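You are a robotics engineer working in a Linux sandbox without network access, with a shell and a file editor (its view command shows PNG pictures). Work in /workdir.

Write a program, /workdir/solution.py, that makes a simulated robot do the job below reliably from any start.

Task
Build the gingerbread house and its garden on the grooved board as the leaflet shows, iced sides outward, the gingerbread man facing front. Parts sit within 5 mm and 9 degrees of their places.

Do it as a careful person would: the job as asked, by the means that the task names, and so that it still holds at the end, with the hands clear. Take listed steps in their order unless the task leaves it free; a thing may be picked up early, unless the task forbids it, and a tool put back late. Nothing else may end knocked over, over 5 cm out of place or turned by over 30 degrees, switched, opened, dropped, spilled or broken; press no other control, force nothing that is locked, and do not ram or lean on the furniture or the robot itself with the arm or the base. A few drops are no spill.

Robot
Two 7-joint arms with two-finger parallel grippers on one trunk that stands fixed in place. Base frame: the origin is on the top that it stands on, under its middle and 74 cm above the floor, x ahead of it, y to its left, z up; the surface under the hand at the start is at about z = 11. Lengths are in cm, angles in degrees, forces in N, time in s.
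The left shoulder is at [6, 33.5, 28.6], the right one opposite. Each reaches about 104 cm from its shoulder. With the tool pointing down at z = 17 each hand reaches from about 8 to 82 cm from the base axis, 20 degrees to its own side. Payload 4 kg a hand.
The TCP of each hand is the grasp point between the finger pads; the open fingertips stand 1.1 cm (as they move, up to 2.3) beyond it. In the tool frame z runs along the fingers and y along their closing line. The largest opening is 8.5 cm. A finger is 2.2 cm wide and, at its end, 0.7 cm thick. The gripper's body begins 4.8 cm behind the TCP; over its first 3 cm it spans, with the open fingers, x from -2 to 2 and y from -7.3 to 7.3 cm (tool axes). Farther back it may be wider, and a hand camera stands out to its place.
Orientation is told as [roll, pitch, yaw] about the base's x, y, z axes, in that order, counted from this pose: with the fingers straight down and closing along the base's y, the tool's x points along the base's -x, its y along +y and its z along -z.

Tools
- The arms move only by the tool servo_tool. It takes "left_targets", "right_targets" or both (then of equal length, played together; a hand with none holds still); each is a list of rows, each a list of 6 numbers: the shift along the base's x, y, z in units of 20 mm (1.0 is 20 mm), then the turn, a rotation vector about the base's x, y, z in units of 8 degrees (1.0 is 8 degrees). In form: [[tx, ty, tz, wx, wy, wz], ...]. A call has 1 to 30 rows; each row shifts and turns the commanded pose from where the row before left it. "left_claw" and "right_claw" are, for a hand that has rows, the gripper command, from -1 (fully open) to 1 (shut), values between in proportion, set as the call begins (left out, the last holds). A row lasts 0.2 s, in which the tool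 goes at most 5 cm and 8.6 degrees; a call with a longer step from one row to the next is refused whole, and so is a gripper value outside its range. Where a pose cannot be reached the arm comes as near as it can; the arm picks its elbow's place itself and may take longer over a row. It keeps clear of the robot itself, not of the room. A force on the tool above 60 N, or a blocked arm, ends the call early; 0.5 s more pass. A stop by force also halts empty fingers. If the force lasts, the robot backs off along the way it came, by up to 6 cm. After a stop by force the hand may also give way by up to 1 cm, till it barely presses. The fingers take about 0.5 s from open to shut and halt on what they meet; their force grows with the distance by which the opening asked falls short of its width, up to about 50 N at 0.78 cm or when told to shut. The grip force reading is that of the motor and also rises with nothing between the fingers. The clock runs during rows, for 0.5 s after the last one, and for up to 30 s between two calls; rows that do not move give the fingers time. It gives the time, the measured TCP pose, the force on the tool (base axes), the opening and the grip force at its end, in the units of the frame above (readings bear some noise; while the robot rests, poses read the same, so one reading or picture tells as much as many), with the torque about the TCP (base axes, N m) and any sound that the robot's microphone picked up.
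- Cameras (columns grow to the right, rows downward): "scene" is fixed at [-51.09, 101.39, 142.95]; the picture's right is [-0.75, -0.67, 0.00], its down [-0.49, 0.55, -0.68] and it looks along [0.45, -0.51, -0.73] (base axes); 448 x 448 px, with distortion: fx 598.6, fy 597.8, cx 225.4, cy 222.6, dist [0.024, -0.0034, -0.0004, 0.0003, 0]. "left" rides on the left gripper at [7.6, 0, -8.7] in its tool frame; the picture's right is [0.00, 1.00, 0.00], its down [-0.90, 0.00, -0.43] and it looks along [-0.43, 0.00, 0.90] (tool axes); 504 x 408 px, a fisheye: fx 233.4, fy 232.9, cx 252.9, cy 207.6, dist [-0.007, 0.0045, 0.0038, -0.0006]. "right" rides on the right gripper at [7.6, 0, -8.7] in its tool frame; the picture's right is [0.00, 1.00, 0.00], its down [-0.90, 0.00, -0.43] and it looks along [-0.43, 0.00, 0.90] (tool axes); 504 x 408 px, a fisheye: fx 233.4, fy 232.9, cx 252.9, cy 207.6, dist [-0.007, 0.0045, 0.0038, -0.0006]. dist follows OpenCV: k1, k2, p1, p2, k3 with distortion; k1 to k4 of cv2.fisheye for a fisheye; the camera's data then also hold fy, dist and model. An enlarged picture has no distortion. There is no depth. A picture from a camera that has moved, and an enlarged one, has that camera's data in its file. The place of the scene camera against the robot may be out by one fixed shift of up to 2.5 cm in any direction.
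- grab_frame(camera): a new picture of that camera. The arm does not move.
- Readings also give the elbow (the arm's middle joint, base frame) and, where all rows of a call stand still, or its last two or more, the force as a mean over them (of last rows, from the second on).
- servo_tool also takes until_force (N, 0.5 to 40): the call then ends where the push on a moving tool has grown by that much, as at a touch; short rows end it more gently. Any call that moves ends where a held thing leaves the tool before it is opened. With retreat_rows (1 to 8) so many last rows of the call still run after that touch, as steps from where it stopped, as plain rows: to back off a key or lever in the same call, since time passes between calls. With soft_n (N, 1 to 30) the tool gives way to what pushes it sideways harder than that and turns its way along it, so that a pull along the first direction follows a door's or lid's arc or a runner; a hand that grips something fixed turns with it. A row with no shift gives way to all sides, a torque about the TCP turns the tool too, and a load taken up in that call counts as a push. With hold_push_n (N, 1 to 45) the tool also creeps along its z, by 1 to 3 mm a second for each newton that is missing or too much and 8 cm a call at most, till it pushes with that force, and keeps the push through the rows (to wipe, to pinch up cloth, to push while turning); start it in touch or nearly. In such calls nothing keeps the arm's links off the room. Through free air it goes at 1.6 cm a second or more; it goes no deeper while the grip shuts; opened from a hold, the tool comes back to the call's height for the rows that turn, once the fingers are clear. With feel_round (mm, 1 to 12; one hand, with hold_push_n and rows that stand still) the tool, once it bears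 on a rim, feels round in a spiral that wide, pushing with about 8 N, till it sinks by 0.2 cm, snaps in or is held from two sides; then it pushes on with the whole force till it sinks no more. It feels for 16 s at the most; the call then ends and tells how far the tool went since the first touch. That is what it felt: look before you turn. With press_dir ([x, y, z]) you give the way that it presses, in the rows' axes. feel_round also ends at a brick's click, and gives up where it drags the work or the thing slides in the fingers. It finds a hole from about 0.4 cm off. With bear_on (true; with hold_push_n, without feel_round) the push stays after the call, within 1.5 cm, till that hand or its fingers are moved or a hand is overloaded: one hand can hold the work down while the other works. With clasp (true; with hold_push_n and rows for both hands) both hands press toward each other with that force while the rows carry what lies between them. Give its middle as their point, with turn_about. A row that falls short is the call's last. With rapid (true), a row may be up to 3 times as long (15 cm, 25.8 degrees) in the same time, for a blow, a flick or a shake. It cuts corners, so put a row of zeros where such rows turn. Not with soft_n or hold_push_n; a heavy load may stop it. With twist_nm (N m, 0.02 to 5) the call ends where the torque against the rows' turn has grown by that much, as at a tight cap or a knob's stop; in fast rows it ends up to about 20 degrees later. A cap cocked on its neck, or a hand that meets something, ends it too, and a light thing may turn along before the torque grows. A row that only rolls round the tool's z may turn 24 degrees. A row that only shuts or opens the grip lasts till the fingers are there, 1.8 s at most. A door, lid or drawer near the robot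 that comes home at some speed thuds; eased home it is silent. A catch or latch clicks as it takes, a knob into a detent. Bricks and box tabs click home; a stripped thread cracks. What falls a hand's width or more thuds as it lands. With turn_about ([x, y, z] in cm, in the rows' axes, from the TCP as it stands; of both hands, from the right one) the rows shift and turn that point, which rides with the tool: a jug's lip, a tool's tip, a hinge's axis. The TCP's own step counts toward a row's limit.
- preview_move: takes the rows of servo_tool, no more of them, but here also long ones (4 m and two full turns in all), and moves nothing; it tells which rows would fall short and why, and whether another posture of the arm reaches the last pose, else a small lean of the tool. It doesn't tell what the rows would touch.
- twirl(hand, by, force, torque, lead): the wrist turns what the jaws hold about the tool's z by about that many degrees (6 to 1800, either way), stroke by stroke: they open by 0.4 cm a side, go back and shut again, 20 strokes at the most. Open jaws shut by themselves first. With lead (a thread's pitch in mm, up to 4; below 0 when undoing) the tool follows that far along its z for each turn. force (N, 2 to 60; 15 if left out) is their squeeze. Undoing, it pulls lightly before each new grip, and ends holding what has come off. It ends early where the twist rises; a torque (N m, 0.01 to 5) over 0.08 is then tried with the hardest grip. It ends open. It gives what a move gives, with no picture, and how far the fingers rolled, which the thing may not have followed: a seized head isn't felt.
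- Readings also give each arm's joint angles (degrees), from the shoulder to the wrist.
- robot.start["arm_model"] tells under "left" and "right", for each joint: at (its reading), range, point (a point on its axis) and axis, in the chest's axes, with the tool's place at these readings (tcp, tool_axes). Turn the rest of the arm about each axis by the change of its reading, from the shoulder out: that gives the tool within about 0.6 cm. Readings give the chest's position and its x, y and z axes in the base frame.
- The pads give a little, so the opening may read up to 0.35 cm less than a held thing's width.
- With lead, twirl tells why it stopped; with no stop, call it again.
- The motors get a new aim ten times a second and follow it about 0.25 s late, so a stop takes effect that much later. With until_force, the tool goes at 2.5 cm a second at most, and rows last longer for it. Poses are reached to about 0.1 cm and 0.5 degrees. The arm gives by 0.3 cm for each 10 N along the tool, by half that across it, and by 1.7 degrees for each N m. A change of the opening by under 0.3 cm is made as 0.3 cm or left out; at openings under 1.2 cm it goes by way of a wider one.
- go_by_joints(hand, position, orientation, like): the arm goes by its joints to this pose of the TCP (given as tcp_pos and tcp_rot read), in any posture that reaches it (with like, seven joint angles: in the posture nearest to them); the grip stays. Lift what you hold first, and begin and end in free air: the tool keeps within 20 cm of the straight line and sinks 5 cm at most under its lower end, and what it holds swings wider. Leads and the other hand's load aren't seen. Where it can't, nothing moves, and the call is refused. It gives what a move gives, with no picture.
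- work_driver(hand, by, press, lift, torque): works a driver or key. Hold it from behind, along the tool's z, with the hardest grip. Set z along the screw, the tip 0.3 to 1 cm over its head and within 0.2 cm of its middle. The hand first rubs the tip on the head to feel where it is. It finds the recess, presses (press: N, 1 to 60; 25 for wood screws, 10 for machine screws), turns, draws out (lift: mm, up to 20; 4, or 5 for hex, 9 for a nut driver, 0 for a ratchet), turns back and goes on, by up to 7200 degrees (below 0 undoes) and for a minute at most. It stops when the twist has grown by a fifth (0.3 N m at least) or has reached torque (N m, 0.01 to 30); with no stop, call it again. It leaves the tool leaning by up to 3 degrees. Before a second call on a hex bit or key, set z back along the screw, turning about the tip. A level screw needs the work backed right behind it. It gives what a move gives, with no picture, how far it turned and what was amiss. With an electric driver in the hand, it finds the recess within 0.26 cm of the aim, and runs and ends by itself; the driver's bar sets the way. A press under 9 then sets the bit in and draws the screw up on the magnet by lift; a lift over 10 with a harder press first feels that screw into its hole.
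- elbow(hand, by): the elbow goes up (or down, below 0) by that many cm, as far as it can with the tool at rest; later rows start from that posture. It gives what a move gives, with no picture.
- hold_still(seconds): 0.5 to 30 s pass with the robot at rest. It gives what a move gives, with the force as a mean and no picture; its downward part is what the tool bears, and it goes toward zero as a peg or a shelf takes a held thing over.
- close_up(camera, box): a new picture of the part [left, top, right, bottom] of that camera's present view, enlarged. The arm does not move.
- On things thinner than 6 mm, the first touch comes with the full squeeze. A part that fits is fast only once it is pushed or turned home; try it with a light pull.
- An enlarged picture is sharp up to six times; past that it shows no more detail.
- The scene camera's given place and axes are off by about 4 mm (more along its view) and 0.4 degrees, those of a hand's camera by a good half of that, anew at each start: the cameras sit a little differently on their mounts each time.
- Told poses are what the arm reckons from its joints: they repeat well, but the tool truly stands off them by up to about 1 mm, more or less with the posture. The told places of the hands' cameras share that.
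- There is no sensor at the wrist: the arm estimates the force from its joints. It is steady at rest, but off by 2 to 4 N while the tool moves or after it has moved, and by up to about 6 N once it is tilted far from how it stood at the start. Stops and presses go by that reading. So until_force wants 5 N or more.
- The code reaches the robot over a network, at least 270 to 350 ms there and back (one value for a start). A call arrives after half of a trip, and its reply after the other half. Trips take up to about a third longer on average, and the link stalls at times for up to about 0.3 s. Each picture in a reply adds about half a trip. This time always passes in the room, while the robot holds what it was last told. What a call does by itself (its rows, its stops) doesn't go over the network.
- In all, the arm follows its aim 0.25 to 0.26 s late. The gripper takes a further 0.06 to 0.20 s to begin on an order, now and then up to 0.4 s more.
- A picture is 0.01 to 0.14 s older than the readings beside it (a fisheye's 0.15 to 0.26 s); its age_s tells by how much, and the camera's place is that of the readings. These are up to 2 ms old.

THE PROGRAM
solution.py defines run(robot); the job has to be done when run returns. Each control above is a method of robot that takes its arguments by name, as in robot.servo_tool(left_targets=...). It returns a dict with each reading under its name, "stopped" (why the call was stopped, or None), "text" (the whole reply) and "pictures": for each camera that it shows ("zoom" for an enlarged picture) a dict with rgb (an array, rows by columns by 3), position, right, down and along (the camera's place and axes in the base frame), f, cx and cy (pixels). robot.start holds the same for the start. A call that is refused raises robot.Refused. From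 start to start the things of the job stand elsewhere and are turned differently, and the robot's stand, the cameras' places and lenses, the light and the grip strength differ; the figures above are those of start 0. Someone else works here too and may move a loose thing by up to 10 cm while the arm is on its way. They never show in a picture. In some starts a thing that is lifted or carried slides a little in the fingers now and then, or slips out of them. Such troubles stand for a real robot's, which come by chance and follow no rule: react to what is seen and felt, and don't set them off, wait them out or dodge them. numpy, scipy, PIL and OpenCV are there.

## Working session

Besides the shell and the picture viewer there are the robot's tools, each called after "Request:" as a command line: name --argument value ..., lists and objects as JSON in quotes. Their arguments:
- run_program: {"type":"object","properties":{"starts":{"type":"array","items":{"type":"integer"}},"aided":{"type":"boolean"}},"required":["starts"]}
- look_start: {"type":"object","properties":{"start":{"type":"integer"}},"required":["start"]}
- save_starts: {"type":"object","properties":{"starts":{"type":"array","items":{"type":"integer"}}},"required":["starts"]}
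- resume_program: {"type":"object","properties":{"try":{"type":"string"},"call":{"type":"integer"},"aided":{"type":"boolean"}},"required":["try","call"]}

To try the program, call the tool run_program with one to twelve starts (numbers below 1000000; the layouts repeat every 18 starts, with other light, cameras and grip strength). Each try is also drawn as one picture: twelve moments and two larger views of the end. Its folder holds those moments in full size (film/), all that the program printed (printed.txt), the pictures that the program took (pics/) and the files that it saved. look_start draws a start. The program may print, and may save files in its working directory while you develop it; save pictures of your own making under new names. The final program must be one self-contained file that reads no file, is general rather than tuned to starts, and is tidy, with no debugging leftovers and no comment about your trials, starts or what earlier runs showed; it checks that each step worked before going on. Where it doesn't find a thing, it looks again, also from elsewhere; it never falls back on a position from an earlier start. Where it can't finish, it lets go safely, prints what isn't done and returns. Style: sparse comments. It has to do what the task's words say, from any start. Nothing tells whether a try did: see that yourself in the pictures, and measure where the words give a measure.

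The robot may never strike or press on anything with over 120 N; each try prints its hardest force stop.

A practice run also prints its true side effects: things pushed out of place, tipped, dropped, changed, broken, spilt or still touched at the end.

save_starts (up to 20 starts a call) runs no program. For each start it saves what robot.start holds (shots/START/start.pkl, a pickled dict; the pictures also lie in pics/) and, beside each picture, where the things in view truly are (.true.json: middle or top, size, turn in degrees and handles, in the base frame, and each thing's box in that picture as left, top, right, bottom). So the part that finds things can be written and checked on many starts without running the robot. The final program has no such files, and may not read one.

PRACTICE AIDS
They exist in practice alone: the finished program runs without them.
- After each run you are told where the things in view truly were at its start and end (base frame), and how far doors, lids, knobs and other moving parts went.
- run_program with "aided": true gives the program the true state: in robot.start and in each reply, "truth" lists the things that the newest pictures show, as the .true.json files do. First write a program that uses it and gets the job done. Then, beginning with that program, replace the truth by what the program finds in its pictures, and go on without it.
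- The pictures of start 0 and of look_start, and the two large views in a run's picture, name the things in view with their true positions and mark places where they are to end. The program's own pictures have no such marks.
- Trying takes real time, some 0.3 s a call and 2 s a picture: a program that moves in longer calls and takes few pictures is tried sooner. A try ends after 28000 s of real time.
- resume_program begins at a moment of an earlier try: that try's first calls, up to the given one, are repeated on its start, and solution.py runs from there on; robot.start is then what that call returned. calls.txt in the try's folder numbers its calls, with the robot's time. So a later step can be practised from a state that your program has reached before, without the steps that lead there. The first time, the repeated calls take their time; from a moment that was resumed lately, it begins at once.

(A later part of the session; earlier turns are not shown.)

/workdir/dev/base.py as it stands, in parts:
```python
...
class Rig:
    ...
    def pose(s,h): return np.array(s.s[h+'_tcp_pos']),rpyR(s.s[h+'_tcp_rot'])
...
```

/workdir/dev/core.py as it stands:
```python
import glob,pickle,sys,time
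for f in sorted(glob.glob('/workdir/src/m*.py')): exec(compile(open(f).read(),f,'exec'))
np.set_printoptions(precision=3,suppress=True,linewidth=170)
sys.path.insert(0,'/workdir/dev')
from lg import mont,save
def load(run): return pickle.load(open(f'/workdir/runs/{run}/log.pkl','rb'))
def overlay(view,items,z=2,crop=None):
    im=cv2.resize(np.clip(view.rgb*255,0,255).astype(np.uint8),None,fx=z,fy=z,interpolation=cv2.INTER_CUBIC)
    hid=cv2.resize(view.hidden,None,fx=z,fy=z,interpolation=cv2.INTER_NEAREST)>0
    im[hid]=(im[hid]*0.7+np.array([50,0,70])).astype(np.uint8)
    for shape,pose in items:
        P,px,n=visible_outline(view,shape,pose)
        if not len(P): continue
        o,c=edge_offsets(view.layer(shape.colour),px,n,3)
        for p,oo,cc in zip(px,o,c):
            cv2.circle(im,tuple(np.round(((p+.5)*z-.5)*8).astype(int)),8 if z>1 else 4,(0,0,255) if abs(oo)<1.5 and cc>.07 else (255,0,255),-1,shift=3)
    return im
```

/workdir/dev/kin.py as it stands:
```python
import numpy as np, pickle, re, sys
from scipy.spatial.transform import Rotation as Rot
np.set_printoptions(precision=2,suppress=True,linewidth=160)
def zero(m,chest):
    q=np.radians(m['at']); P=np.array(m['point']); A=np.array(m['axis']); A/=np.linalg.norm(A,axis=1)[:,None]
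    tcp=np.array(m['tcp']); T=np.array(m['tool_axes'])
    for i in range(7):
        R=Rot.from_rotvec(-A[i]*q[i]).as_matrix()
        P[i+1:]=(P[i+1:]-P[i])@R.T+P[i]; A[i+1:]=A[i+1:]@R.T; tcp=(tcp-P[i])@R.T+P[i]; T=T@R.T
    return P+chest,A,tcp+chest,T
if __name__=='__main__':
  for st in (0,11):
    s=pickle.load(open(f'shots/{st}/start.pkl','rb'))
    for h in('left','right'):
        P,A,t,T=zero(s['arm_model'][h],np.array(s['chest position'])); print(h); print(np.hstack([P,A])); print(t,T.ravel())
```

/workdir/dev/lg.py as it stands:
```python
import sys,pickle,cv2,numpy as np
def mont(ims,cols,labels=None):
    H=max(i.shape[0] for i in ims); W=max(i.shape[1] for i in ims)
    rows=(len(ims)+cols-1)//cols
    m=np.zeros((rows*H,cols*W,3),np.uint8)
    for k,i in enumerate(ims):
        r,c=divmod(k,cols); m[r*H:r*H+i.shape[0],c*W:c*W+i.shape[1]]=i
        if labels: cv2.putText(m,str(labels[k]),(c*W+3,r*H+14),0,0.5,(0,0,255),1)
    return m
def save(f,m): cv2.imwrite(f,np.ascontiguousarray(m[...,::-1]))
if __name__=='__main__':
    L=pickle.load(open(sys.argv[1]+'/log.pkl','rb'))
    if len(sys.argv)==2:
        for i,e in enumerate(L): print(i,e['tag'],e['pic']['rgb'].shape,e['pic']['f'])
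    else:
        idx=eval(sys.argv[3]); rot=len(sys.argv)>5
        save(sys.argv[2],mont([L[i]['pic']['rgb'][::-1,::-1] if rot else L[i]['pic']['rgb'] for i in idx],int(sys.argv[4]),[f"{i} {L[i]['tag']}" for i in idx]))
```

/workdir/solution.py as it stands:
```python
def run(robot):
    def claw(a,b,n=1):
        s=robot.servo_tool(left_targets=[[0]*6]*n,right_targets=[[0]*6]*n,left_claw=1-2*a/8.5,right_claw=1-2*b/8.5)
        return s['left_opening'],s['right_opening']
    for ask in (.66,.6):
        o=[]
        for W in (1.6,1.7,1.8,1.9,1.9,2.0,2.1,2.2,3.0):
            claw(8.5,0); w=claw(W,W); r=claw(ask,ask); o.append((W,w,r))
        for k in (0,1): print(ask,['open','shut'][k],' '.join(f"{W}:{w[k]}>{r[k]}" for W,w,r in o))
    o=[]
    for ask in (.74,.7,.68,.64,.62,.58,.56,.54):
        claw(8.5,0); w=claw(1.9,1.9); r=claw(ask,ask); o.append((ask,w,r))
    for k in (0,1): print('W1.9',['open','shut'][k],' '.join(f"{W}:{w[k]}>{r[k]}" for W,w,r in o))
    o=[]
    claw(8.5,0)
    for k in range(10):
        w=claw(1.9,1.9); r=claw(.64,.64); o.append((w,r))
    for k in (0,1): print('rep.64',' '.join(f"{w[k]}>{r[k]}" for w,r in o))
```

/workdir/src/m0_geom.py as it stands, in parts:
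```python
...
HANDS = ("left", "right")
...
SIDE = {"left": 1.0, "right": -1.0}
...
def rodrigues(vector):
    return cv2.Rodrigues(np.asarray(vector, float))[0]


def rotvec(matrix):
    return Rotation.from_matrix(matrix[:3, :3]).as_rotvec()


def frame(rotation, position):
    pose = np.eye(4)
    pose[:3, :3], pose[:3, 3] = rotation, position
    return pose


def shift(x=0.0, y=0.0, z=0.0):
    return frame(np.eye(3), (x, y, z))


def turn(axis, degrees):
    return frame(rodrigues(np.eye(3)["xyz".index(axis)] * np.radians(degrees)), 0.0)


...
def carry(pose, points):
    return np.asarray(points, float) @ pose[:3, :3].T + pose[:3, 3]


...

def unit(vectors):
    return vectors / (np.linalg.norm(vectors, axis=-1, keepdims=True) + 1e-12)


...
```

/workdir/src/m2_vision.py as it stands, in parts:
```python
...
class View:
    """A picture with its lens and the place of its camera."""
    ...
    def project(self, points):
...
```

```bash
cd /workdir; python3 dev/lg.py runs/004_start11 dev/a.png "[0,4,5,6,7,8,9,10,28,29,39,40]" 4; python3 dev/kin.py | head -24; python3 - <<'E'
import json,glob
for st in range(18):
    T={}
    for f in glob.glob(f'shots/{st}/pics/*.true.json'):
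        d=json.load(open(f))
        for t in (d if isinstance(d,list) else d.get('things',d)): T[(t['name'],tuple(round(c) for c in t['centre'][:2]))]=t
    print(st,'; '.join(f"{k[0].split()[-1]} {t['centre'][0]:.0f},{t['centre'][1]:.0f},{t['yaw']:.0f}" for k,t in sorted(T.items()) if any(w in k[0] for w in('post','roof','chim','board','gable','leaf'))))
E
```

```text
left
[[  5.99  33.02  15.75   0.     0.    -1.  ]
 [  6.    33.55  28.59   0.     1.     0.  ]
 [  5.99  34.19  49.62   0.    -0.     1.  ]
 [  5.99  33.55  70.66   0.     1.     0.  ]
 [  5.99  32.92  91.51   0.    -0.     1.  ]
 [  6.    32.89 102.1    0.     1.     0.  ]
 [  6.    32.88 118.84   0.    -0.     1.  ]]
[  5.99  32.88 133.05] [-1.  0.  0. -0. -1. -0.  0. -0.  1.]
right
[[  5.99 -32.98  15.74   0.    -0.     1.  ]
 [  5.99 -33.52  28.58  -0.     1.     0.  ]
 [  5.98 -34.16  49.62   0.     0.    -1.  ]
 [  5.99 -33.52  70.65   0.     1.     0.  ]
 [  5.99 -32.88  91.5   -0.     0.    -1.  ]
 [  5.98 -32.87 102.09   0.     1.     0.  ]
 [  5.98 -32.85 118.84   0.     0.    -1.  ]]
[  5.99 -32.85 133.04] [-1. -0. -0.  0. -1. -0. -0. -0.  1.]
left
[[  6.    32.99  15.73   0.     0.    -1.  ]
 [  6.    33.52  28.56   0.     1.     0.  ]
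 [  5.99  34.16  49.6   -0.    -0.     1.  ]
 [  5.99  33.53  70.64  -0.     1.     0.  ]
 [  5.98  32.89  91.48  -0.    -0.     1.  ]
0 post 15,24,-112; post 17,8,29; gable 44,28,-90; board 38,2,-91; gable 44,-26,-90; panel 36,49,-36
1 post 38,60,134; post 54,-4,85; gable 44,48,-90; board 34,22,-92; gable 44,-6,-90; panel 15,66,-90
2 post 16,29,-32; post 52,-11,-47; gable 38,38,-90; board 30,8,-88; gable 38,-16,-90; panel 18,59,146
3 post 46,28,-32; post 56,-17,-8; gable 44,38,-90; board 34,9,-88; gable 44,-16,-90; panel 34,60,75
4 post 16,46,-4; post 31,-6,-27; gable 44,38,-90; board 34,14,-90; gable 44,-16,-90; panel 36,62,-15
5 post 14,-14,-88; post 42,49,-118; gable 44,38,-90; board 33,12,-84; gable 44,-16,-90; panel 39,61,44
6 post 37,24,34; post 56,-36,45; gable 34,28,-90; board 25,-1,-90; gable 34,-26,-90; panel 11,47,-120
7 post 34,-25,109; gable 28,24,-90; board 21,-6,-89; gable 28,-32,-90; panel 33,43,102; panel 42,-48,-85
8 post 16,40,168; post 21,-9,32; gable 44,38,-90; board 34,9,-90; gable 44,-16,-90; panel 27,61,-65
9 post 47,-7,42; post 53,41,45; gable 44,38,-90; board 38,11,-94; gable 44,-16,-90; panel 14,49,145
10 post 12,-13,-120; post 42,22,-157; gable 38,28,-90; board 33,1,-95; gable 38,-26,-90; panel 33,47,-111
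11 post 43,-34,72; post 50,37,50; gable 44,34,-90; board 37,7,-97; gable 44,-22,-90; panel 21,53,104
12 post 41,-40,158; post 44,42,-58; gable 44,28,-90; board 32,2,-85; gable 44,-26,-90; panel 26,51,23
13 post 21,-53,-99; post 45,9,-26; gable 38,24,-90; board 29,-4,-91; gable 38,-32,-90; panel 21,44,158
14 post 21,13,96; post 29,-42,132; gable 28,24,-90; board 21,-5,-88; gable 28,-32,-90; panel 21,45,-112
15 post 9,19,-46; post 19,59,-174; gable 38,44,-90; board 33,16,-93; gable 38,-12,-90; panel 6,48,155
16 post 22,-25,42; post 56,22,136; gable 44,18,-90; board 38,-10,-91; gable 44,-36,-90; panel 22,36,-79
17 post 16,-11,-159; post 51,36,56; gable 38,34,-90; board 32,5,-96; gable 38,-22,-90; panel 44,54,46
```

View /workdir/dev/a.png

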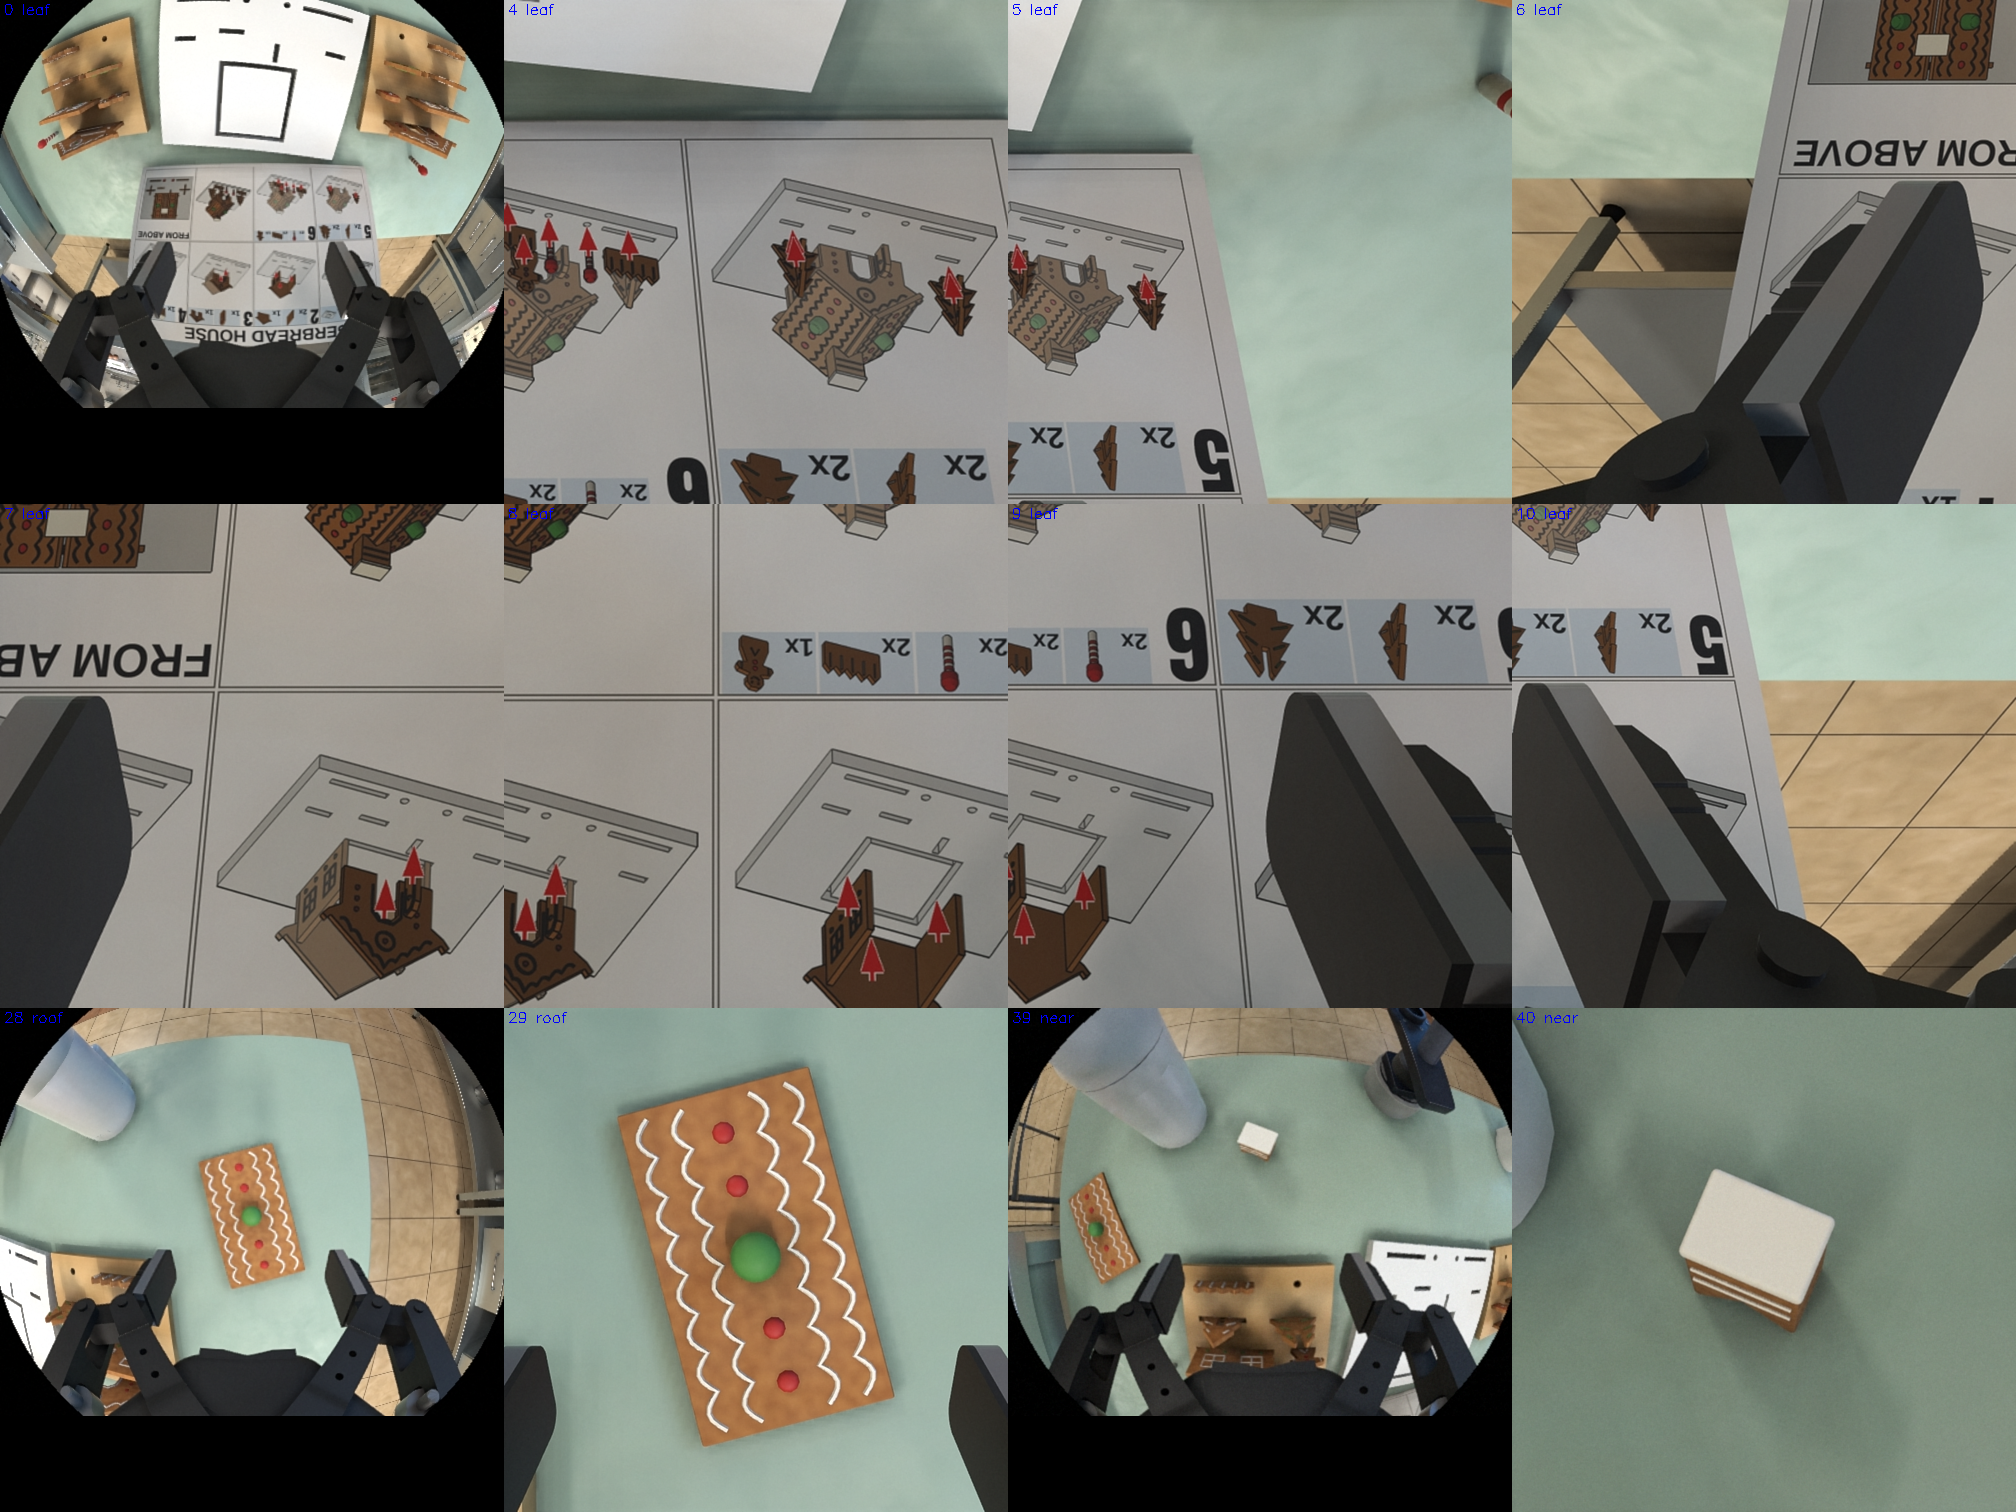

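```bash
cd /workdir; for f in dev/survey.py dev/x4.py; do echo "== $f"; cat $f; done; python3 - <<'E'
import pickle,numpy as np
for st in range(18):
    s=pickle.load(open(f'shots/{st}/start.pkl','rb'))
    print(st,*[(np.round(s[h+'_tcp_pos']).astype(int).tolist(),np.round(s[h+'_tcp_rot']).astype(int).tolist(),np.round(s[h+'_joint angles']).astype(int).tolist()) for h in('left','right')])
print(s.keys(), s['arm_model']['left'].keys(), s['arm_model']['left']['range'], s['pictures']['left'].keys())
E
```

```text
== dev/survey.py
import pickle, json, numpy as np, cv2
ims={'scene':[], 'left':[], 'right':[]}
for i in range(18):
    s=pickle.load(open(f'shots/{i}/start.pkl','rb'))
    T={}
    for c in ims:
        ims[c].append(s['pictures'][c]['rgb'])
        for t in json.load(open(f'shots/{i}/pics/000_{c}.true.json'))['things']:
            T[(t['name'],tuple(t['centre']))]=t
    print('---',i,'L',s['left_tcp_pos'],s['left_tcp_rot'],'R',s['right_tcp_pos'],s['right_tcp_rot'],'cam',s['pictures']['scene']['position'], 'chest',s['chest position'])
    for k in sorted(T):
        t=T[k]
        if t['name'] in('grooved board','roof panel','candy post','doorway gable','plain gable') or 'tree' not in t['name'] and t['name'] not in ('window wall','biscuit fence','biscuit door','gingerbread man'): print('   ',t['name'],t['centre'],t['yaw'],t['size'])
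for c in ims:
    for j in range(2):
        a=ims[c][j*9:j*9+9]
        m=np.vstack([np.hstack(a[k*3:k*3+3]) for k in range(3)])
        cv2.imwrite(f'dev/m_{c}{j}.png',m[...,::-1])
== dev/x4.py
def run(robot):
    g=Rig(robot); t0=time.time()
    T={t['name']:t for t in robot.start['truth']}
    S={'left':np.array([6,33.5]),'right':np.array([6,-33.5])}
    yaw={}
    for h in S:
        d=np.array(g.s[h+'_tcp_pos'][:2])-S[h]; az=np.degrees(np.arctan2(d[1],d[0])); j7=g.s[h+'_joint angles'][6]
        tau=-j7 if h=='left' else j7
        yaw[h]=360*round((tau+az+180)/360)
    st={h:np.array(list(g.s[h+'_tcp_pos'])+[0,yaw[h]]) for h in S}
    def both(**to):
        n=max(int(max(np.linalg.norm((np.array(v)-st[h])[:3])/4.8,np.linalg.norm((np.array(v)-st[h])[3:])/8.2))+1 for h,v in to.items())
        rows={}
        for h,v in to.items():
            ps=[st[h]+(np.array(v)-st[h])*k/n for k in range(n+1)]
            Rs=[Rot.from_euler('xyz',[0,p[3],p[4]],degrees=True) for p in ps]
            rows[h]=[[float(x) for x in list((ps[k+1]-ps[k])[:3]/2)+list(np.degrees((Rs[k+1]*Rs[k].inv()).as_rotvec())/8)] for k in range(n)]
            st[h]=np.array(v,float)
        for k in range(0,n,30): g.s=robot.servo_tool(**{h+'_targets':r[k:k+30] for h,r in rows.items()})
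        print(round(time.time()-t0),g.s['time_s'],g.s['stopped'],[(g.s[h+'_tcp_pos'],g.s[h+'_joint angles']) for h in to])
    try:
        b=T['grooved board']['centre']; gl=T['doorway gable']['centre']; gr=T['plain gable']['centre']
        both(**{h:[*st[h][:2],max(38,st[h][2]+3),0,yaw[h]] for h in S})
        side={h:(1 if yaw[h]==0 else -1) for h in S}
        both(left=[33,33.5-14*side['left'],38,12,yaw['left']],right=[33,-33.5-14*side['right'],38,12,yaw['right']])
        for h in S: g.grab(h,'v1'+h)
        print(round(time.time()-t0))
        both(left=[36,gl[1]+8,30,0,90],right=[36,gr[1]-8,30,0,270])
        for h in S: g.grab(h,'v2'+h)
        both(left=[40,gl[1],30,0,180],right=[40,gr[1],30,0,180])
        for h in S: g.grab(h,'v3'+h)
        both(left=[36,gl[1]-6,26,0,270],right=[36,gr[1]+6,26,0,90])
        for h in S: g.grab(h,'v4'+h)
        g.zoom('left',[gl[0]-7,gl[1],1.6],120,'v4zl'); g.zoom('right',[gr[0]-7,gr[1],1.6],120,'v4zr')
        print(time.time()-t0,t0,time.time())
    finally: g.save()
0 ([44, 13, 28], [0, 0, 0], [5, 22, -33, 88, 12, 74, 141]) ([41, -82, 37], [0, 0, 0], [-45, 48, 43, 26, -33, 112, -116])
1 ([43, 46, 33], [0, 0, 0], [-1, 11, 23, 91, -4, 79, -156]) ([38, -1, 32], [0, 0, 0], [44, 20, -2, 80, 1, 80, 134])
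2 ([43, 16, 27], [0, 0, 0], [-2, 20, -38, 93, 13, 71, 142]) ([43, -16, 30], [0, 0, 0], [-8, 19, -44, 90, 14, 77, 142])
3 ([44, 15, 33], [0, 0, 0], [-3, 19, -41, 84, 13, 82, 142]) ([50, -20, 25], [0, 0, 0], [-15, 32, -50, 86, 25, 73, 142])
4 ([41, 20, 32], [0, 0, 0], [-12, 13, -40, 92, 8, 78, 152]) ([44, -14, 32], [0, 0, 0], [0, 20, -38, 85, 12, 79, 142])
5 ([50, 22, 30], [0, 0, 0], [-18, 27, -50, 83, 21, 79, 147]) ([49, -23, 31], [0, 0, 0], [-24, 29, -60, 82, 25, 83, 144])
6 ([54, 3, 31], [0, 0, 0], [24, 39, -18, 52, 11, 90, 142]) ([47, -56, 25], [0, 0, 0], [-10, 26, 30, 86, -14, 72, -138])
7 ([45, -8, 33], [0, 0, 0], [50, 37, 10, 51, -6, 93, 138]) ([40, -59, 30], [0, 0, 0], [-26, 17, 17, 88, -5, 75, -137])
8 ([49, 23, 25], [0, 0, 0], [-13, 26, -38, 90, 17, 70, 152]) ([43, -17, 29], [0, 0, 0], [-9, 20, -46, 93, 15, 74, 141])
9 ([43, 17, 34], [0, 0, 0], [4, 15, -27, 85, 7, 82, 150]) ([43, -15, 33], [0, 0, 0], [-4, 19, -43, 83, 13, 82, 142])
10 ([38, -1, 27], [0, 0, 0], [44, 23, -4, 84, 2, 73, 132]) ([41, -36, 33], [0, 0, 0], [111, -34, 80, 98, 33, 89, 146])
11 ([52, 17, 26], [0, 0, 0], [-6, 32, -43, 80, 22, 76, 142]) ([47, -28, 34], [0, 0, 0], [-40, 31, -78, 83, 31, 90, 143])
12 ([54, 8, 34], [0, 0, 0], [14, 35, -28, 57, 15, 92, 143]) ([43, -34, 30], [0, 0, 0], [119, -38, 82, 99, 38, 87, 139])
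13 ([54, -3, 34], [0, 0, 0], [34, 45, -9, 33, 7, 102, 141]) ([41, -43, 29], [0, 0, 0], [45, 25, 86, 102, -25, 78, -134])
14 ([37, -3, 27], [0, 0, 0], [37, 26, -19, 80, 9, 75, 124]) ([40, -46, 33], [0, 0, 0], [20, 9, 49, 95, -7, 79, -150])
15 ([46, 29, 29], [0, 0, 0], [-40, 29, -70, 92, 28, 79, 146]) ([44, -12, 33], [0, 0, 0], [8, 21, -32, 80, 11, 82, 141])
16 ([45, -8, 35], [0, 0, 0], [47, 37, 4, 47, -2, 97, 136]) ([46, -49, 29], [0, 0, 0], [13, 22, 50, 89, -17, 77, -141])
17 ([54, 8, 30], [0, 0, 0], [14, 35, -26, 63, 14, 85, 143]) ([46, -29, 28], [0, 0, 0], [-42, 40, -85, 93, 40, 84, 134])
dict_keys(['stopped', 'text', 'time_s', 'left_tcp_pos', 'left_tcp_rot', 'left_wrist_force', 'left_moment', 'left_opening', 'left_gripper_force', 'left_joint angles', 'left_elbow', 'right_tcp_pos', 'right_tcp_rot', 'right_wrist_force', 'right_moment', 'right_opening', 'right_gripper_force', 'right_joint angles', 'right_elbow', 'chest position', 'chest axes', 'pictures', 'arm_model']) dict_keys(['at', 'range', 'point', 'axis', 'slides', 'tcp', 'tool_axes']) [[-175.0, 175.0], [-126.0, 126.0], [-175.0, 175.0], [2.0, 145.0], [-175.0, 175.0], [-117.0, 117.0], [-175.0, 175.0]] dict_keys(['position', 'right', 'down', 'along', 'f', 'cx', 'cy', 'fy', 'dist', 'model', 'age_s', 'rgb'])
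```

```bash
cd /workdir; cat dev/x5.py | head -70; grep -v '^\s*$' runs/008_start17/printed.txt | cut -c1-260 | head -40; python3 dev/lg.py runs/008_start17; ls runs/008_start17
```

```text
import io,contextlib
def run(robot):
    g=Rig(robot); L,Rr='left','right'
    def quiet(f,*a,**k):
        with contextlib.redirect_stdout(io.StringIO()) as b: r=f(*a,**k)
        if g.s['stopped']: print('STOP',g.s['stopped'])
        return r
    mv=lambda *a,**k: quiet(g.move,*a,**k)
    def ladder(name,asks,wide):
        o=[]
        for a in asks:
            quiet(g.claw,L,wide,1); quiet(g.claw,L,a,3); o.append(f"{a}:{g.s['left_opening']}/{g.s['left_gripper_force']}")
            if g.s['left_gripper_force']>20: break
        print(name,' '.join(o))
    def hold(ask,wide):
        for k in range(8):
            quiet(g.claw,L,wide,1); quiet(g.claw,L,ask-.03*k,3)
            print(f"hold {ask-.03*k:.2f}:{g.s['left_opening']}/{g.s['left_gripper_force']}",end=' ')
            if g.s['left_gripper_force']>2.5: break
        print()
    try:
        T=robot.start['truth']; N={t['name']:t for t in T}
        b=np.array(N['grooved board']['centre']); gx,gy,_=N['doorway gable']['centre']
        post=max((t['centre'] for t in T if 'post' in t['name']),key=lambda c:c[1]); roof=max((t['centre'] for t in T if 'roof' in t['name']),key=lambda c:c[1])
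        S=np.array([b[0]-6,b[1]+2,25.])
        quiet(g.joints,L,[36,30,32],(0,0,180),like=[0,10,0,100,0,70,0])
        quiet(g.joints,Rr,[32,-25,32],(0,0,90),like=[15,10,0,100,0,70,-100])
        R=Rot.from_euler('x',35,degrees=True).as_matrix()@rpyR((0,0,90))
        mv(Rr,S+[0,-26,7]-R@CAMP,R); g.grab(Rr,'obs')
        def station(name):
            mv(L,S,(0,0,180)); quiet(g.move,L,S); g.zoom(Rr,S-[0,0,3],55,name+' obs'); g.zoom(Rr,b,110,name+' obsboard'); g.grab(L,name+' own'); g.zoom(L,S-[0,0,4],70,name+' ownz')
        for name,c,z,w in(('post',post,6.6,1.72),('roof',roof,3.3,2.12)):
            x,y=c[:2]
            mv(L,[x,y,26],(0,0,180),claw=1-2*4/8.5); mv(L,[x,y,z+9]); g.grab(L,name); g.zoom(L,[x,y,2],60 if name=='post' else 130,name+' look'); mv(L,[x,y,z],step=2)
            hold(w,4); mv(L,[x,y,26],step=3); station(name); print(name,g.s['left_opening'],g.s['left_gripper_force'])
            mv(L,[x,y,26]); mv(L,[x,y,z+1]); mv(L,[x,y,z+.05],step=.5)
            ladder(name,[round(w-d,2) for d in(.1,.1,.15,.2,.25,.3,.4,.5)],4)
            quiet(g.claw,L,4); mv(L,[x,y,26])
        asks=[.66,.66,.62,.62,.62,.58,.58,.58,.54,.54,.5,.5,.45,.4]
        for name,x,y,z in (('upper',gx-10,gy+4.6,9.3),('lower',gx-10,gy-4.6,8.2),('door',gx-5,gy-6.8,6.0),('wall',gx-5,gy+5.0,8.2)):
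            mv(L,[x,y,22],(0,0,90),claw=1-2*1.9/8.5); mv(L,[x,y,z+3]); mv(L,[x,y,z],step=1)
            ladder(name,asks,1.9); quiet(g.claw,L,1.9); mv(L,[x,y,22])
    finally: g.save()
hold 1.72:1.78/0.0 hold 1.69:1.66/0.1 hold 1.66:1.66/0.1 hold 1.63:1.66/0.0 hold 1.60:1.66/2.3 hold 1.57:1.66/1.0 hold 1.54:1.66/2.5 hold 1.51:1.66/4.0 
post 1.66 3.8
post 1.62:1.66/2.0 1.62:1.66/0.9 1.57:1.66/1.8 1.52:1.66/3.3 1.47:1.66/3.5 1.42:1.66/7.1 1.32:1.66/7.6 1.22:1.66/13.3
hold 2.12:2.15/0.0 hold 2.09:2.15/0.1 hold 2.06:2.11/2.0 hold 2.03:2.07/3.6 
roof 2.07 3.7
roof 2.02:2.11/1.8 2.02:2.07/2.4 1.97:2.07/3.5 1.92:2.07/4.3 1.87:2.07/6.9 1.82:2.04/7.9 1.72:2.04/11.0 1.62:2.04/15.8
upper 0.66:0.7/0.1 0.66:0.67/2.4 0.62:0.67/4.0 0.62:0.67/0.1 0.62:0.67/2.5 0.58:0.67/4.6 0.58:0.67/5.8 0.58:0.52/32.4
lower 0.66:0.67/3.2 0.66:0.78/0.0 0.62:0.7/0.0 0.62:0.67/2.6 0.62:0.67/4.9 0.58:0.67/5.6 0.58:0.67/5.8 0.58:0.67/5.6 0.54:0.67/5.8 0.54:0.67/6.0 0.5:0.67/6.0 0.5:0.67/5.9 0.45:0.52/36.5
door 0.66:0.67/4.1 0.66:0.78/0.0 0.62:0.67/5.5 0.62:0.67/5.5 0.62:0.67/5.4 0.58:0.67/5.8 0.58:0.67/5.7 0.58:0.67/5.4 0.54:0.67/5.7 0.54:0.67/5.3 0.5:0.67/4.9 0.5:0.67/5.5 0.45:0.59/36.0
wall 0.66:0.67/2.8 0.66:0.7/0.1 0.62:0.67/0.8 0.62:0.67/3.3 0.62:0.67/5.0 0.58:0.67/5.6 0.58:0.52/33.0
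0 obs (408, 504, 3) 233.4
1 post (408, 504, 3) 233.4
2 post look (504, 504, 3) 908.2
3 post obs (504, 504, 3) 995.5
4 post obsboard (504, 504, 3) 322.0
5 post own (408, 504, 3) 233.4
6 post ownz (504, 504, 3) 771.5
7 roof (408, 504, 3) 233.4
8 roof look (504, 504, 3) 340.5
9 roof obs (504, 504, 3) 995.5
10 roof obsboard (504, 504, 3) 322.0
11 roof own (408, 504, 3) 233.4
12 roof ownz (504, 504, 3) 770.2
calls.txt
film
film.png
log.pkl
pics
printed.txt
solution.py
```

```bash
cd /workdir; python3 - <<'E'
import sys; sys.path.insert(0,'dev')
from core import *
L=load('008_start17')
for i in (0,3,4,5,6,7,8):
    p=L[i]['pic']; print(L[i]['tag'],np.round(p['position'],3),np.round(p['along'],4),np.round(p['right'],4),p['f'],p['cx'],p['cy'],p.get('fy'),p.get('age_s'))
print(L[0]['state']); print(L[0]['truth'][:3])
E
cat runs/007_start0/printed.txt | cut -c1-300 | head -20; cat runs/008_start17/calls.txt | head -12 | cut -c1-200
```

```text
obs [ 26.33 -18.94  32.09] [ 0.     0.871 -0.492] [-1.    -0.002 -0.004] 233.4 252.9 207.6 232.9 0.235
post obs [ 26.33 -18.94  32.09] [ 0.     0.871 -0.492] [-1.    -0.002 -0.004] 995.5 251.3 96.4 None 0.243
post obsboard [ 26.34 -18.94  32.09] [ 0.     0.871 -0.492] [-1.    -0.002 -0.004] 322.0 349.4 475.9 None 0.233
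post own [33.78  7.15 33.74] [-0.43   0.003 -0.903] [-0.    -1.    -0.003] 233.4 252.9 207.6 232.9 0.24
post ownz [33.78  7.15 33.74] [-0.43   0.002 -0.903] [-0.    -1.    -0.003] 771.5 247.5 178.5 None 0.237
roof [51.17 54.15 21.02] [-0.43   0.003 -0.903] [-0.    -1.    -0.003] 233.4 252.9 207.6 232.9 0.239
roof look [51.17 54.15 21.01] [-0.43   0.002 -0.903] [-0.    -1.    -0.002] 340.5 254.1 289.6 None 0.229
{'stopped': None, 'time_s': 23.3, 'left_tcp_pos': [36.02, 29.96, 32.01], 'left_tcp_rot': [-0.1, -0.2, -179.9], 'left_wrist_force': [0.8, 0.4, 0.0], 'left_moment': [-0.09, -0.12, -0.11], 'left_opening': 8.51, 'left_gripper_force': 0.1, 'left_joint angles': [2.4, -0.2, -3.2, 104.4, 0.1, 76.0, -5.7], 'left_elbow': [5.81, 33.5, 70.71], 'right_tcp_pos': [26.25, -7.68, 29.22], 'right_tcp_rot': [-0.2, -34.8, 90.2], 'right_wrist_force': [-0.9, 0.2, -1.7], 'right_moment': [0.01, -0.14, -0.08], 'right_opening': 8.51, 'right_gripper_force': 0.1, 'right_joint angles': [4.0, -7.6, -14.2, 127.2, -43.1, 56.4, -84.6], 'right_elbow': [0.3, -34.01, 70.29], "right joints allow a turn about the tool's z of": [90.0, -260.0], 'chest position': [0.02, -0.01, 28.58], 'chest axes': [[1.0, 0.0, 0.0], [0.0, 1.0, 0.0], [0.0, 0.0, 1.0]]}
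[{'name': 'grooved board', 'centre': [32.3, 5.1, 0.9], 'size': [29.0, 25.0, 1.8], 'yaw': -96.0, 'tilt': 0, 'foot_top_z': [0.0, 1.8]}, {'name': 'doorway gable', 'centre': [38.5, 33.5, 6.7], 'size': [15.6, 0.7, 12.5], 'yaw': -90.0, 'tilt': 0, 'foot_top_z': [0.4, 12.9]}, {'name': 'plain gable', 'centre': [38.5, -21.5, 6.7], 'size': [15.6, 0.7, 12.5], 'yaw': -90.0, 'tilt': 0, 'foot_top_z': [0.4, 12.9]}]
4 1.3 stopped in row 3 (right hand): the arm was blocked (upper arm on something outside); the commanded pose is now the measured one [([44.11, 12.85, 33.13], [4.5, 19.5, -33.3, 81.7, 10.7, 81.6, 142.3]), ([41.77, -81.36, 38.99], [-46.7, 48.2, 41.7, 19.3, -33.8, 115.5, -118.2])]
12 3.1 stopped in row 4 (right hand): the arm was blocked (hand on something outside); the commanded pose is now the measured one [([40.76, 14.9, 32.96], [0.8, 16.2, -33.9, 86.3, 7.1, 82.5, 145.0]), ([41.24, -78.65, 38.25], [-28.4, 34.8, 47.6, 52.7, -22.0, 91.0, -114.7])]
18
40 8.9 stopped in row 3 (right hand): the arm was blocked (hand on something outside); the commanded pose is now the measured one [([41.78, 20.6, 30.29], [-2.4, 12.7, -27.0, 94.5, 6.3, 74.7, 124.3]), ([40.01, -79.35, 37.52], [-42.7, 32.4, 34.8, 54.8, -29.1, 91.1, -74.7])]
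66 13.2 stopped in row 11 (right hand): the arm was blocked (hand on something outside); the commanded pose is now the measured one [([45.39, 13.34, 30.3], [16.0, 19.8, -14.3, 83.7, 4.4, 77.5, 37.7]), ([43.42, -77.9, 38.87], [-15.7, 31.9, 56.7, 62.4, -20.8, 79.2, -154.3])]
87 16.6 stopped in row 6 (right hand): the arm was blocked (hand on something outside); the commanded pose is now the measured one [([43.75, 10.67, 28.68], [24.2, 19.4, -7.9, 86.8, 1.8, 74.0, -2.6]), ([42.55, -77.43, 38.46], [-11.1, 51.5, 98.7, 55.8, -51.4, 100.5, -151.3])]
101.01547360420227 1798450492.4074137 1798450593.4228907
1 8.4 s go_by_joints
2 21.4 s go_by_joints
3 23.3 s servo_tool
4 23.7 s grab_frame
5 26.5 s servo_tool
6 28.0 s servo_tool
7 28.4 s grab_frame
8 28.9 s close_up
9 30.9 s servo_tool
10 32.8 s servo_tool
11 34.6 s servo_tool
12 36.1 s servo_tool
```

```bash
cd /workdir; python3 - <<'E'
import re
s=open('src/m0_geom.py').read()
s=s.replace('''    return Rotation.from_matrix(matrix[:3, :3]).as_rotvec()
''','''    return cv2.Rodrigues(np.ascontiguousarray(matrix[:3, :3]))[0].ravel()
''')
s=s.replace('''def unit(vectors):''','''def stride(a, b):
    """Shift and turn from pose a to pose b, in the base's axes."""
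    return np.r_[b[:3, 3] - a[:3, 3], rotvec(b[:3, :3] @ a[:3, :3].T)]


def blend(a, b, fraction):
    step = stride(a, b) * fraction
    return frame(rodrigues(step[3:]) @ a[:3, :3], a[:3, 3] + step[:3])


def lifted(pose, z):
    return shift(z=max(0.0, z - pose[2, 3])) @ pose


def unit(vectors):''')
open('src/m0_geom.py','w').write(s)
E
cat > src/m3_arm.py <<'E'


# ---------------------------------------------------------------- arms

DOWN = turn("y", 180)
WIDEST = 8.5


def hand_at(position, yaw, lean=0.0):
    """A tool pose with the fingers down, then leaned so that its camera looks farther out."""
    return shift(*position) @ turn("z", yaw) @ turn("y", -lean) @ DOWN


def paced(keys, pace=1.0):
    """Poses a row apart along the keys, easing in and out."""
    steps = [stride(a, b) for a, b in zip(keys, keys[1:])]
    lengths = [max(np.linalg.norm(s[:3]) / 4.6, np.degrees(np.linalg.norm(s[3:])) / 8.0, 1e-6) for s in steps]
    marks = np.r_[0.0, np.cumsum(lengths)] / pace
    shares = np.ones(int(np.ceil(marks[-1] + 0.999)))
    shares[[0, -1]] = 0.5
    places = np.interp(np.cumsum(shares) / shares.sum() * marks[-1], marks, np.arange(len(keys)))
    starts = np.minimum(places.astype(int), len(keys) - 2)
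    return [blend(keys[i], keys[i + 1], place - i) for i, place in zip(starts, places)]


class Arm:
    """The kinematics of one arm, with joint angles in degrees."""

    def __init__(self, hand, start):
        model = start["arm_model"][hand]
        chest = frame(np.transpose(start["chest axes"]), start["chest position"])
        self.side, self.at, self.limits = SIDE[hand], np.array(model["at"]), np.array(model["range"])
        self.points = carry(chest, model["point"])
        self.axes = unit(np.array(model["axis"]) @ chest[:3, :3].T)
        self.tool = chest @ frame(Rotation.from_matrix(np.transpose(model["tool_axes"])).as_matrix(), model["tcp"])
        self.shoulder = self.points[1]
        self.links = np.linalg.norm(np.diff([*self.points[1::2], self.tool[:3, 3]], axis=0), axis=1)

    def forward(self, joints):
        motion, points, axes = np.eye(4), np.empty((7, 3)), np.empty((7, 3))
        for i, angle in enumerate(np.radians(joints - self.at)):
            points[i], axes[i] = carry(motion, self.points[i]), motion[:3, :3] @ self.axes[i]
            rotation = rodrigues(self.axes[i] * angle)
            motion = motion @ frame(rotation, self.points[i] - rotation @ self.points[i])
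        return motion @ self.tool, points, axes

    def posture(self, tool):
        """Roughly the joint angles that reach the pose with the elbow at its highest."""
        upper, fore, hand = self.links
        x, y, z = tool[:3, 3] - hand * tool[:3, 2] - self.shoulder
        bend = np.arccos(np.clip((x * x + y * y + z * z - upper ** 2 - fore ** 2) / (2 * upper * fore), -1, 1))
        swing = np.arctan2(y, x)
        pitch = np.arctan2(np.hypot(x, y), z) - np.arctan2(fore * np.sin(bend), upper + fore * np.cos(bend))
        wrist = (rodrigues([0, 0, swing]) @ rodrigues([0, pitch + bend, 0])).T @ tool[:3, :3] * [-1, -1, 1]
        roll, flex = np.arctan2(wrist[1, 2], wrist[0, 2]), np.arccos(np.clip(wrist[2, 2], -1, 1))
        twist = np.arctan2(wrist[2, 1], -wrist[2, 0])
        return np.degrees([-self.side * swing, pitch, 0.0, bend, self.side * roll, flex, self.side * twist])

    def slack(self, joints):
        """Degrees to the nearest joint limit, stretched elbow or straight wrist."""
        limits = np.minimum(joints - self.limits[:, 0], self.limits[:, 1] - joints).min()
        return min(limits, joints[3] - 15.0, abs(joints[5]) - 8.0)

    def toward(self, joints, goal):
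        """The least change of the joints that reaches the goal, as the servo makes it."""
        for _ in range(2):
            tool, points, axes = self.forward(joints)
            jacobian = np.vstack([np.cross(axes, tool[:3, 3] - points).T, axes.T])
            joints = joints + np.degrees(np.linalg.lstsq(jacobian, stride(tool, goal), rcond=None)[0])
        return joints

    def follow(self, joints, poses):
        """The postures along the poses, or None if the arm can't get through them."""
        trail = [joints]
        for goal in poses:
            trail.append(self.toward(trail[-1], goal))
            if self.slack(trail[-1]) < min(3.0, self.slack(joints)) or np.abs(trail[-1] - trail[-2]).max() > 35.0:
                return None
        return trail

    def sweep(self, joints, goal):
        """Poses from a posture to the goal that go round the arm's own base and unwind the wrist."""
        start, end = self.forward(joints)[0], self.toward(self.posture(goal), goal)
        poses = []
        for fraction in np.linspace(0.0, 1.0, 13)[1:-1]:
            poses.append(self.forward(joints + fraction * (end - joints))[0])
            poses[-1][2, 3] = start[2, 3] + fraction * (goal[2, 3] - start[2, 3])
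        return poses + [goal]

    def balls(self, joints):
        """Centres and radii of balls that cover the hand and the forearm."""
        tool, points, _ = self.forward(joints)
        hand = tool[:3, 3] - np.outer([0.0, 7.0, 14.0, 22.0], tool[:3, 2])
        return np.r_[hand, np.linspace(points[5], points[3], 4)], np.array([4.5, 8, 10, 7, 6, 6, 6, 7])


class Rig:
    """The robot, moved by poses."""

    def __init__(self, robot):
        self.robot = robot
        self.arms = {hand: Arm(hand, robot.start) for hand in HANDS}
        self.lenses = {hand: View(robot.start["pictures"][hand]) for hand in HANDS}
        self.mounts = dict.fromkeys(HANDS, MOUNT)
        self.read(robot.start)

    def read(self, reply):
        self.stopped = reply["stopped"]
        self.joints, self.opening, self.squeeze = (
            {hand: np.array(reply[f"{hand}_{key}"]) for hand in HANDS}
            for key in ("joint angles", "opening", "gripper_force"))
        self.tools = {
            hand: frame(Rotation.from_euler("xyz", reply[f"{hand}_tcp_rot"], degrees=True).as_matrix(),
                        reply[f"{hand}_tcp_pos"]) @ DOWN for hand in HANDS}

    def move(self, paths, openings=None, rest=0, **options):
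        """Plays the hands' poses together, a row each, and then rests for so many rows."""
        openings = openings or {}
        count = max(map(len, paths.values()), default=0) + rest
        rows = {}
        for hand in {*paths, *openings}:
            poses = [self.tools[hand], *paths.get(hand, [])]
            poses += poses[-1:] * (count + 1 - len(poses))
            rows[hand] = np.array([stride(a, b) for a, b in zip(poses, poses[1:])]) / np.repeat([2, np.radians(8)], 3)
        options.update({f"{hand}_claw": float(1 - 2 * min(gap, WIDEST) / WIDEST) for hand, gap in openings.items()})
        for chunk in np.array_split(np.arange(count), -(-count // 30)):
            targets = {f"{hand}_targets": rows[hand][chunk].round(5).tolist() for hand in rows}
            self.read(self.robot.servo_tool(**targets, **options))
            options = {key: value for key, value in options.items() if not key.endswith("claw")}
            if self.stopped:
                break

    def jump(self, hand, tool):
        """Goes to the pose by the joints, which also brings the elbow back to the top."""
        angles = Rotation.from_matrix((tool @ DOWN)[:3, :3]).as_euler("xyz", degrees=True)
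        self.read(self.robot.go_by_joints(hand=hand, position=tool[:3, 3].tolist(), orientation=angles.tolist(),
                                          like=self.arms[hand].posture(tool).tolist()))

    def look(self, hand, points=None):
        """A picture of the hand's camera, enlarged to the points if they are given."""
        if points is None:
            picture = self.robot.grab_frame(camera=hand)["pictures"][hand]
        else:
            lens = self.lenses[hand]
            lens.pose = self.tools[hand] @ self.mounts[hand]
            pixels = lens.project(points)
            half = np.clip(np.ptp(pixels, axis=0).max() / 2 + 12, 42, 170)
            middle = np.clip((pixels.min(0) + pixels.max(0)) / 2, half, lens.size - half)
            window = np.r_[middle - half, middle + half].astype(int).tolist()
            picture = self.robot.close_up(camera=hand, box=window)["pictures"]["zoom"]
        view = View(picture, self.mounts[hand])
        self.tools[hand] = view.tool
        return view
E
cat > dev/x6.py <<'E'
import pickle
def run(robot):
    rig=Rig(robot); log=[]
    T={t['name']:t for t in robot.start['truth']}
    def grab(h,tag,pts=None):
        r=robot.grab_frame(camera=h); log.append(dict(tag=tag+h,pic=r['pictures'][h],truth=r.get('truth'),tools=dict(rig.tools),joints=dict(rig.joints)))
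    def say(t): print(t,rig.stopped,*[np.round(rig.joints[h]).astype(int) for h in HANDS])
    try:
        paths={}
        for h,arm in rig.arms.items():
            q=rig.joints[h].copy(); tool=rig.tools[h]
            x,y=tool[:2,3]-arm.shoulder[:2]; out=arm.side*np.degrees(np.arctan2(y,x)); keys=[tool]
            if out>25:
                for j,by in ((1,-np.clip(q[1],-10,10)),(0,out-15)):
                    for _ in range(4):
                        q[j]+=by/4; keys.append(arm.forward(q)[0])
            paths[h]=paced(keys+[lifted(keys[-1],38)],0.6)
        rig.move(paths); say('up')
        order=sorted(HANDS,key=lambda h:SIDE[h]*rig.tools[h][1,3])
        for h in order: rig.jump(h,hand_at((42,SIDE[h]*19,38),180)); say('jump')
        for h in HANDS: grab(h,'A')
        g={'left':T['doorway gable']['centre'],'right':T['plain gable']['centre']}
        for tag,dy,z,yaw,lean in (('B',2,32,90,0),('C',0,30,270,12)):
            rig.move({h:paced([rig.tools[h]]+rig.arms[h].sweep(rig.joints[h],hand_at((g[h][0]-7,g[h][1]+SIDE[h]*dy,z),SIDE[h]*yaw,lean))) for h in HANDS},rest=1); say(tag)
            for h in HANDS: grab(h,tag)
    finally: pickle.dump(log,open('log.pkl','wb'))
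E
cat src/m*.py dev/x6.py > solution.py
python3 - <<'E'
import sys; sys.path.insert(0,'dev')
from core import *
s=pickle.load(open('shots/0/start.pkl','rb'))
for h in HANDS:
    a=Arm(h,s); print(a.links,a.shoulder)
    for yaw,lean,p in ((180,0,(42,19,38)),(90,20,(30,30,10)),(270,-30,(30,10,10))):
        T=hand_at((p[0],SIDE[h]*p[1],p[2]),yaw,lean); q=a.posture(T); print(q,stride(a.forward(q)[0],T),a.toward(q,T)-q, (T@MOUNT)[:3,2])
    t=time.time(); q=np.array(s[h+'_joint angles']); P=paced([a.forward(q)[0]]+a.sweep(q,T)); tr=a.follow(q,P); print(len(P),time.time()-t,tr and tr[-1])
E
```

```text
[42.071 31.449 30.95 ] [ 6.027 33.552 28.587]
[ 22.025  10.094   0.     81.831  -0.     88.074 -22.025] [ 0.096  0.639  0.005 -0.    -0.    -0.   ] [-0.67  -0.218  0.325  0.258 -0.057 -0.047  1.004] [-0.43   0.    -0.903]
[ 30.529  21.059   0.    135.095  28.669  37.886  34.547] [ 0.131  0.626  0.004 -0.    -0.    -0.   ] [-0.925 -0.182  0.416  0.359  0.507 -0.487  0.816] [ 0.     0.713 -0.701]
[  58.439   38.635    0.     102.965   16.709   65.54  -159.073] [ 0.161  0.571 -0.002 -0.    -0.    -0.   ] [-0.448 -0.356  0.147  0.83   0.273 -0.585  0.295] [ 0.     0.079 -0.997]
36 0.04073166847229004 [  81.792   42.335   36.633  104.782   -4.674   62.71  -135.001]
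[42.076 31.444 30.95 ] [  5.623 -33.358  28.583]
[ 21.539  10.517   0.     81.31   -0.     88.174 -21.539] [-0.309 -0.518 -0.004  0.     0.    -0.   ] [-0.411 -0.658  0.171  0.819 -0.033 -0.156  0.557] [-0.43   0.    -0.903]
[-16.515  19.209   0.    139.177 -36.913  33.091 -40.304] [-0.433 -0.509 -0.016  0.     0.    -0.   ] [-1.13  -0.182  0.334  0.471  0.253  0.148  1.229] [ 0.     0.713 -0.701]
[ 17.92   23.89    0.    140.276 -79.485  28.938 147.551] [-0.365 -0.485 -0.009  0.     0.    -0.   ] [-0.674 -0.268  0.163  0.877 -0.413  0.175  1.333] [ 0.     0.079 -0.997]
35 0.03720450401306152 None
```

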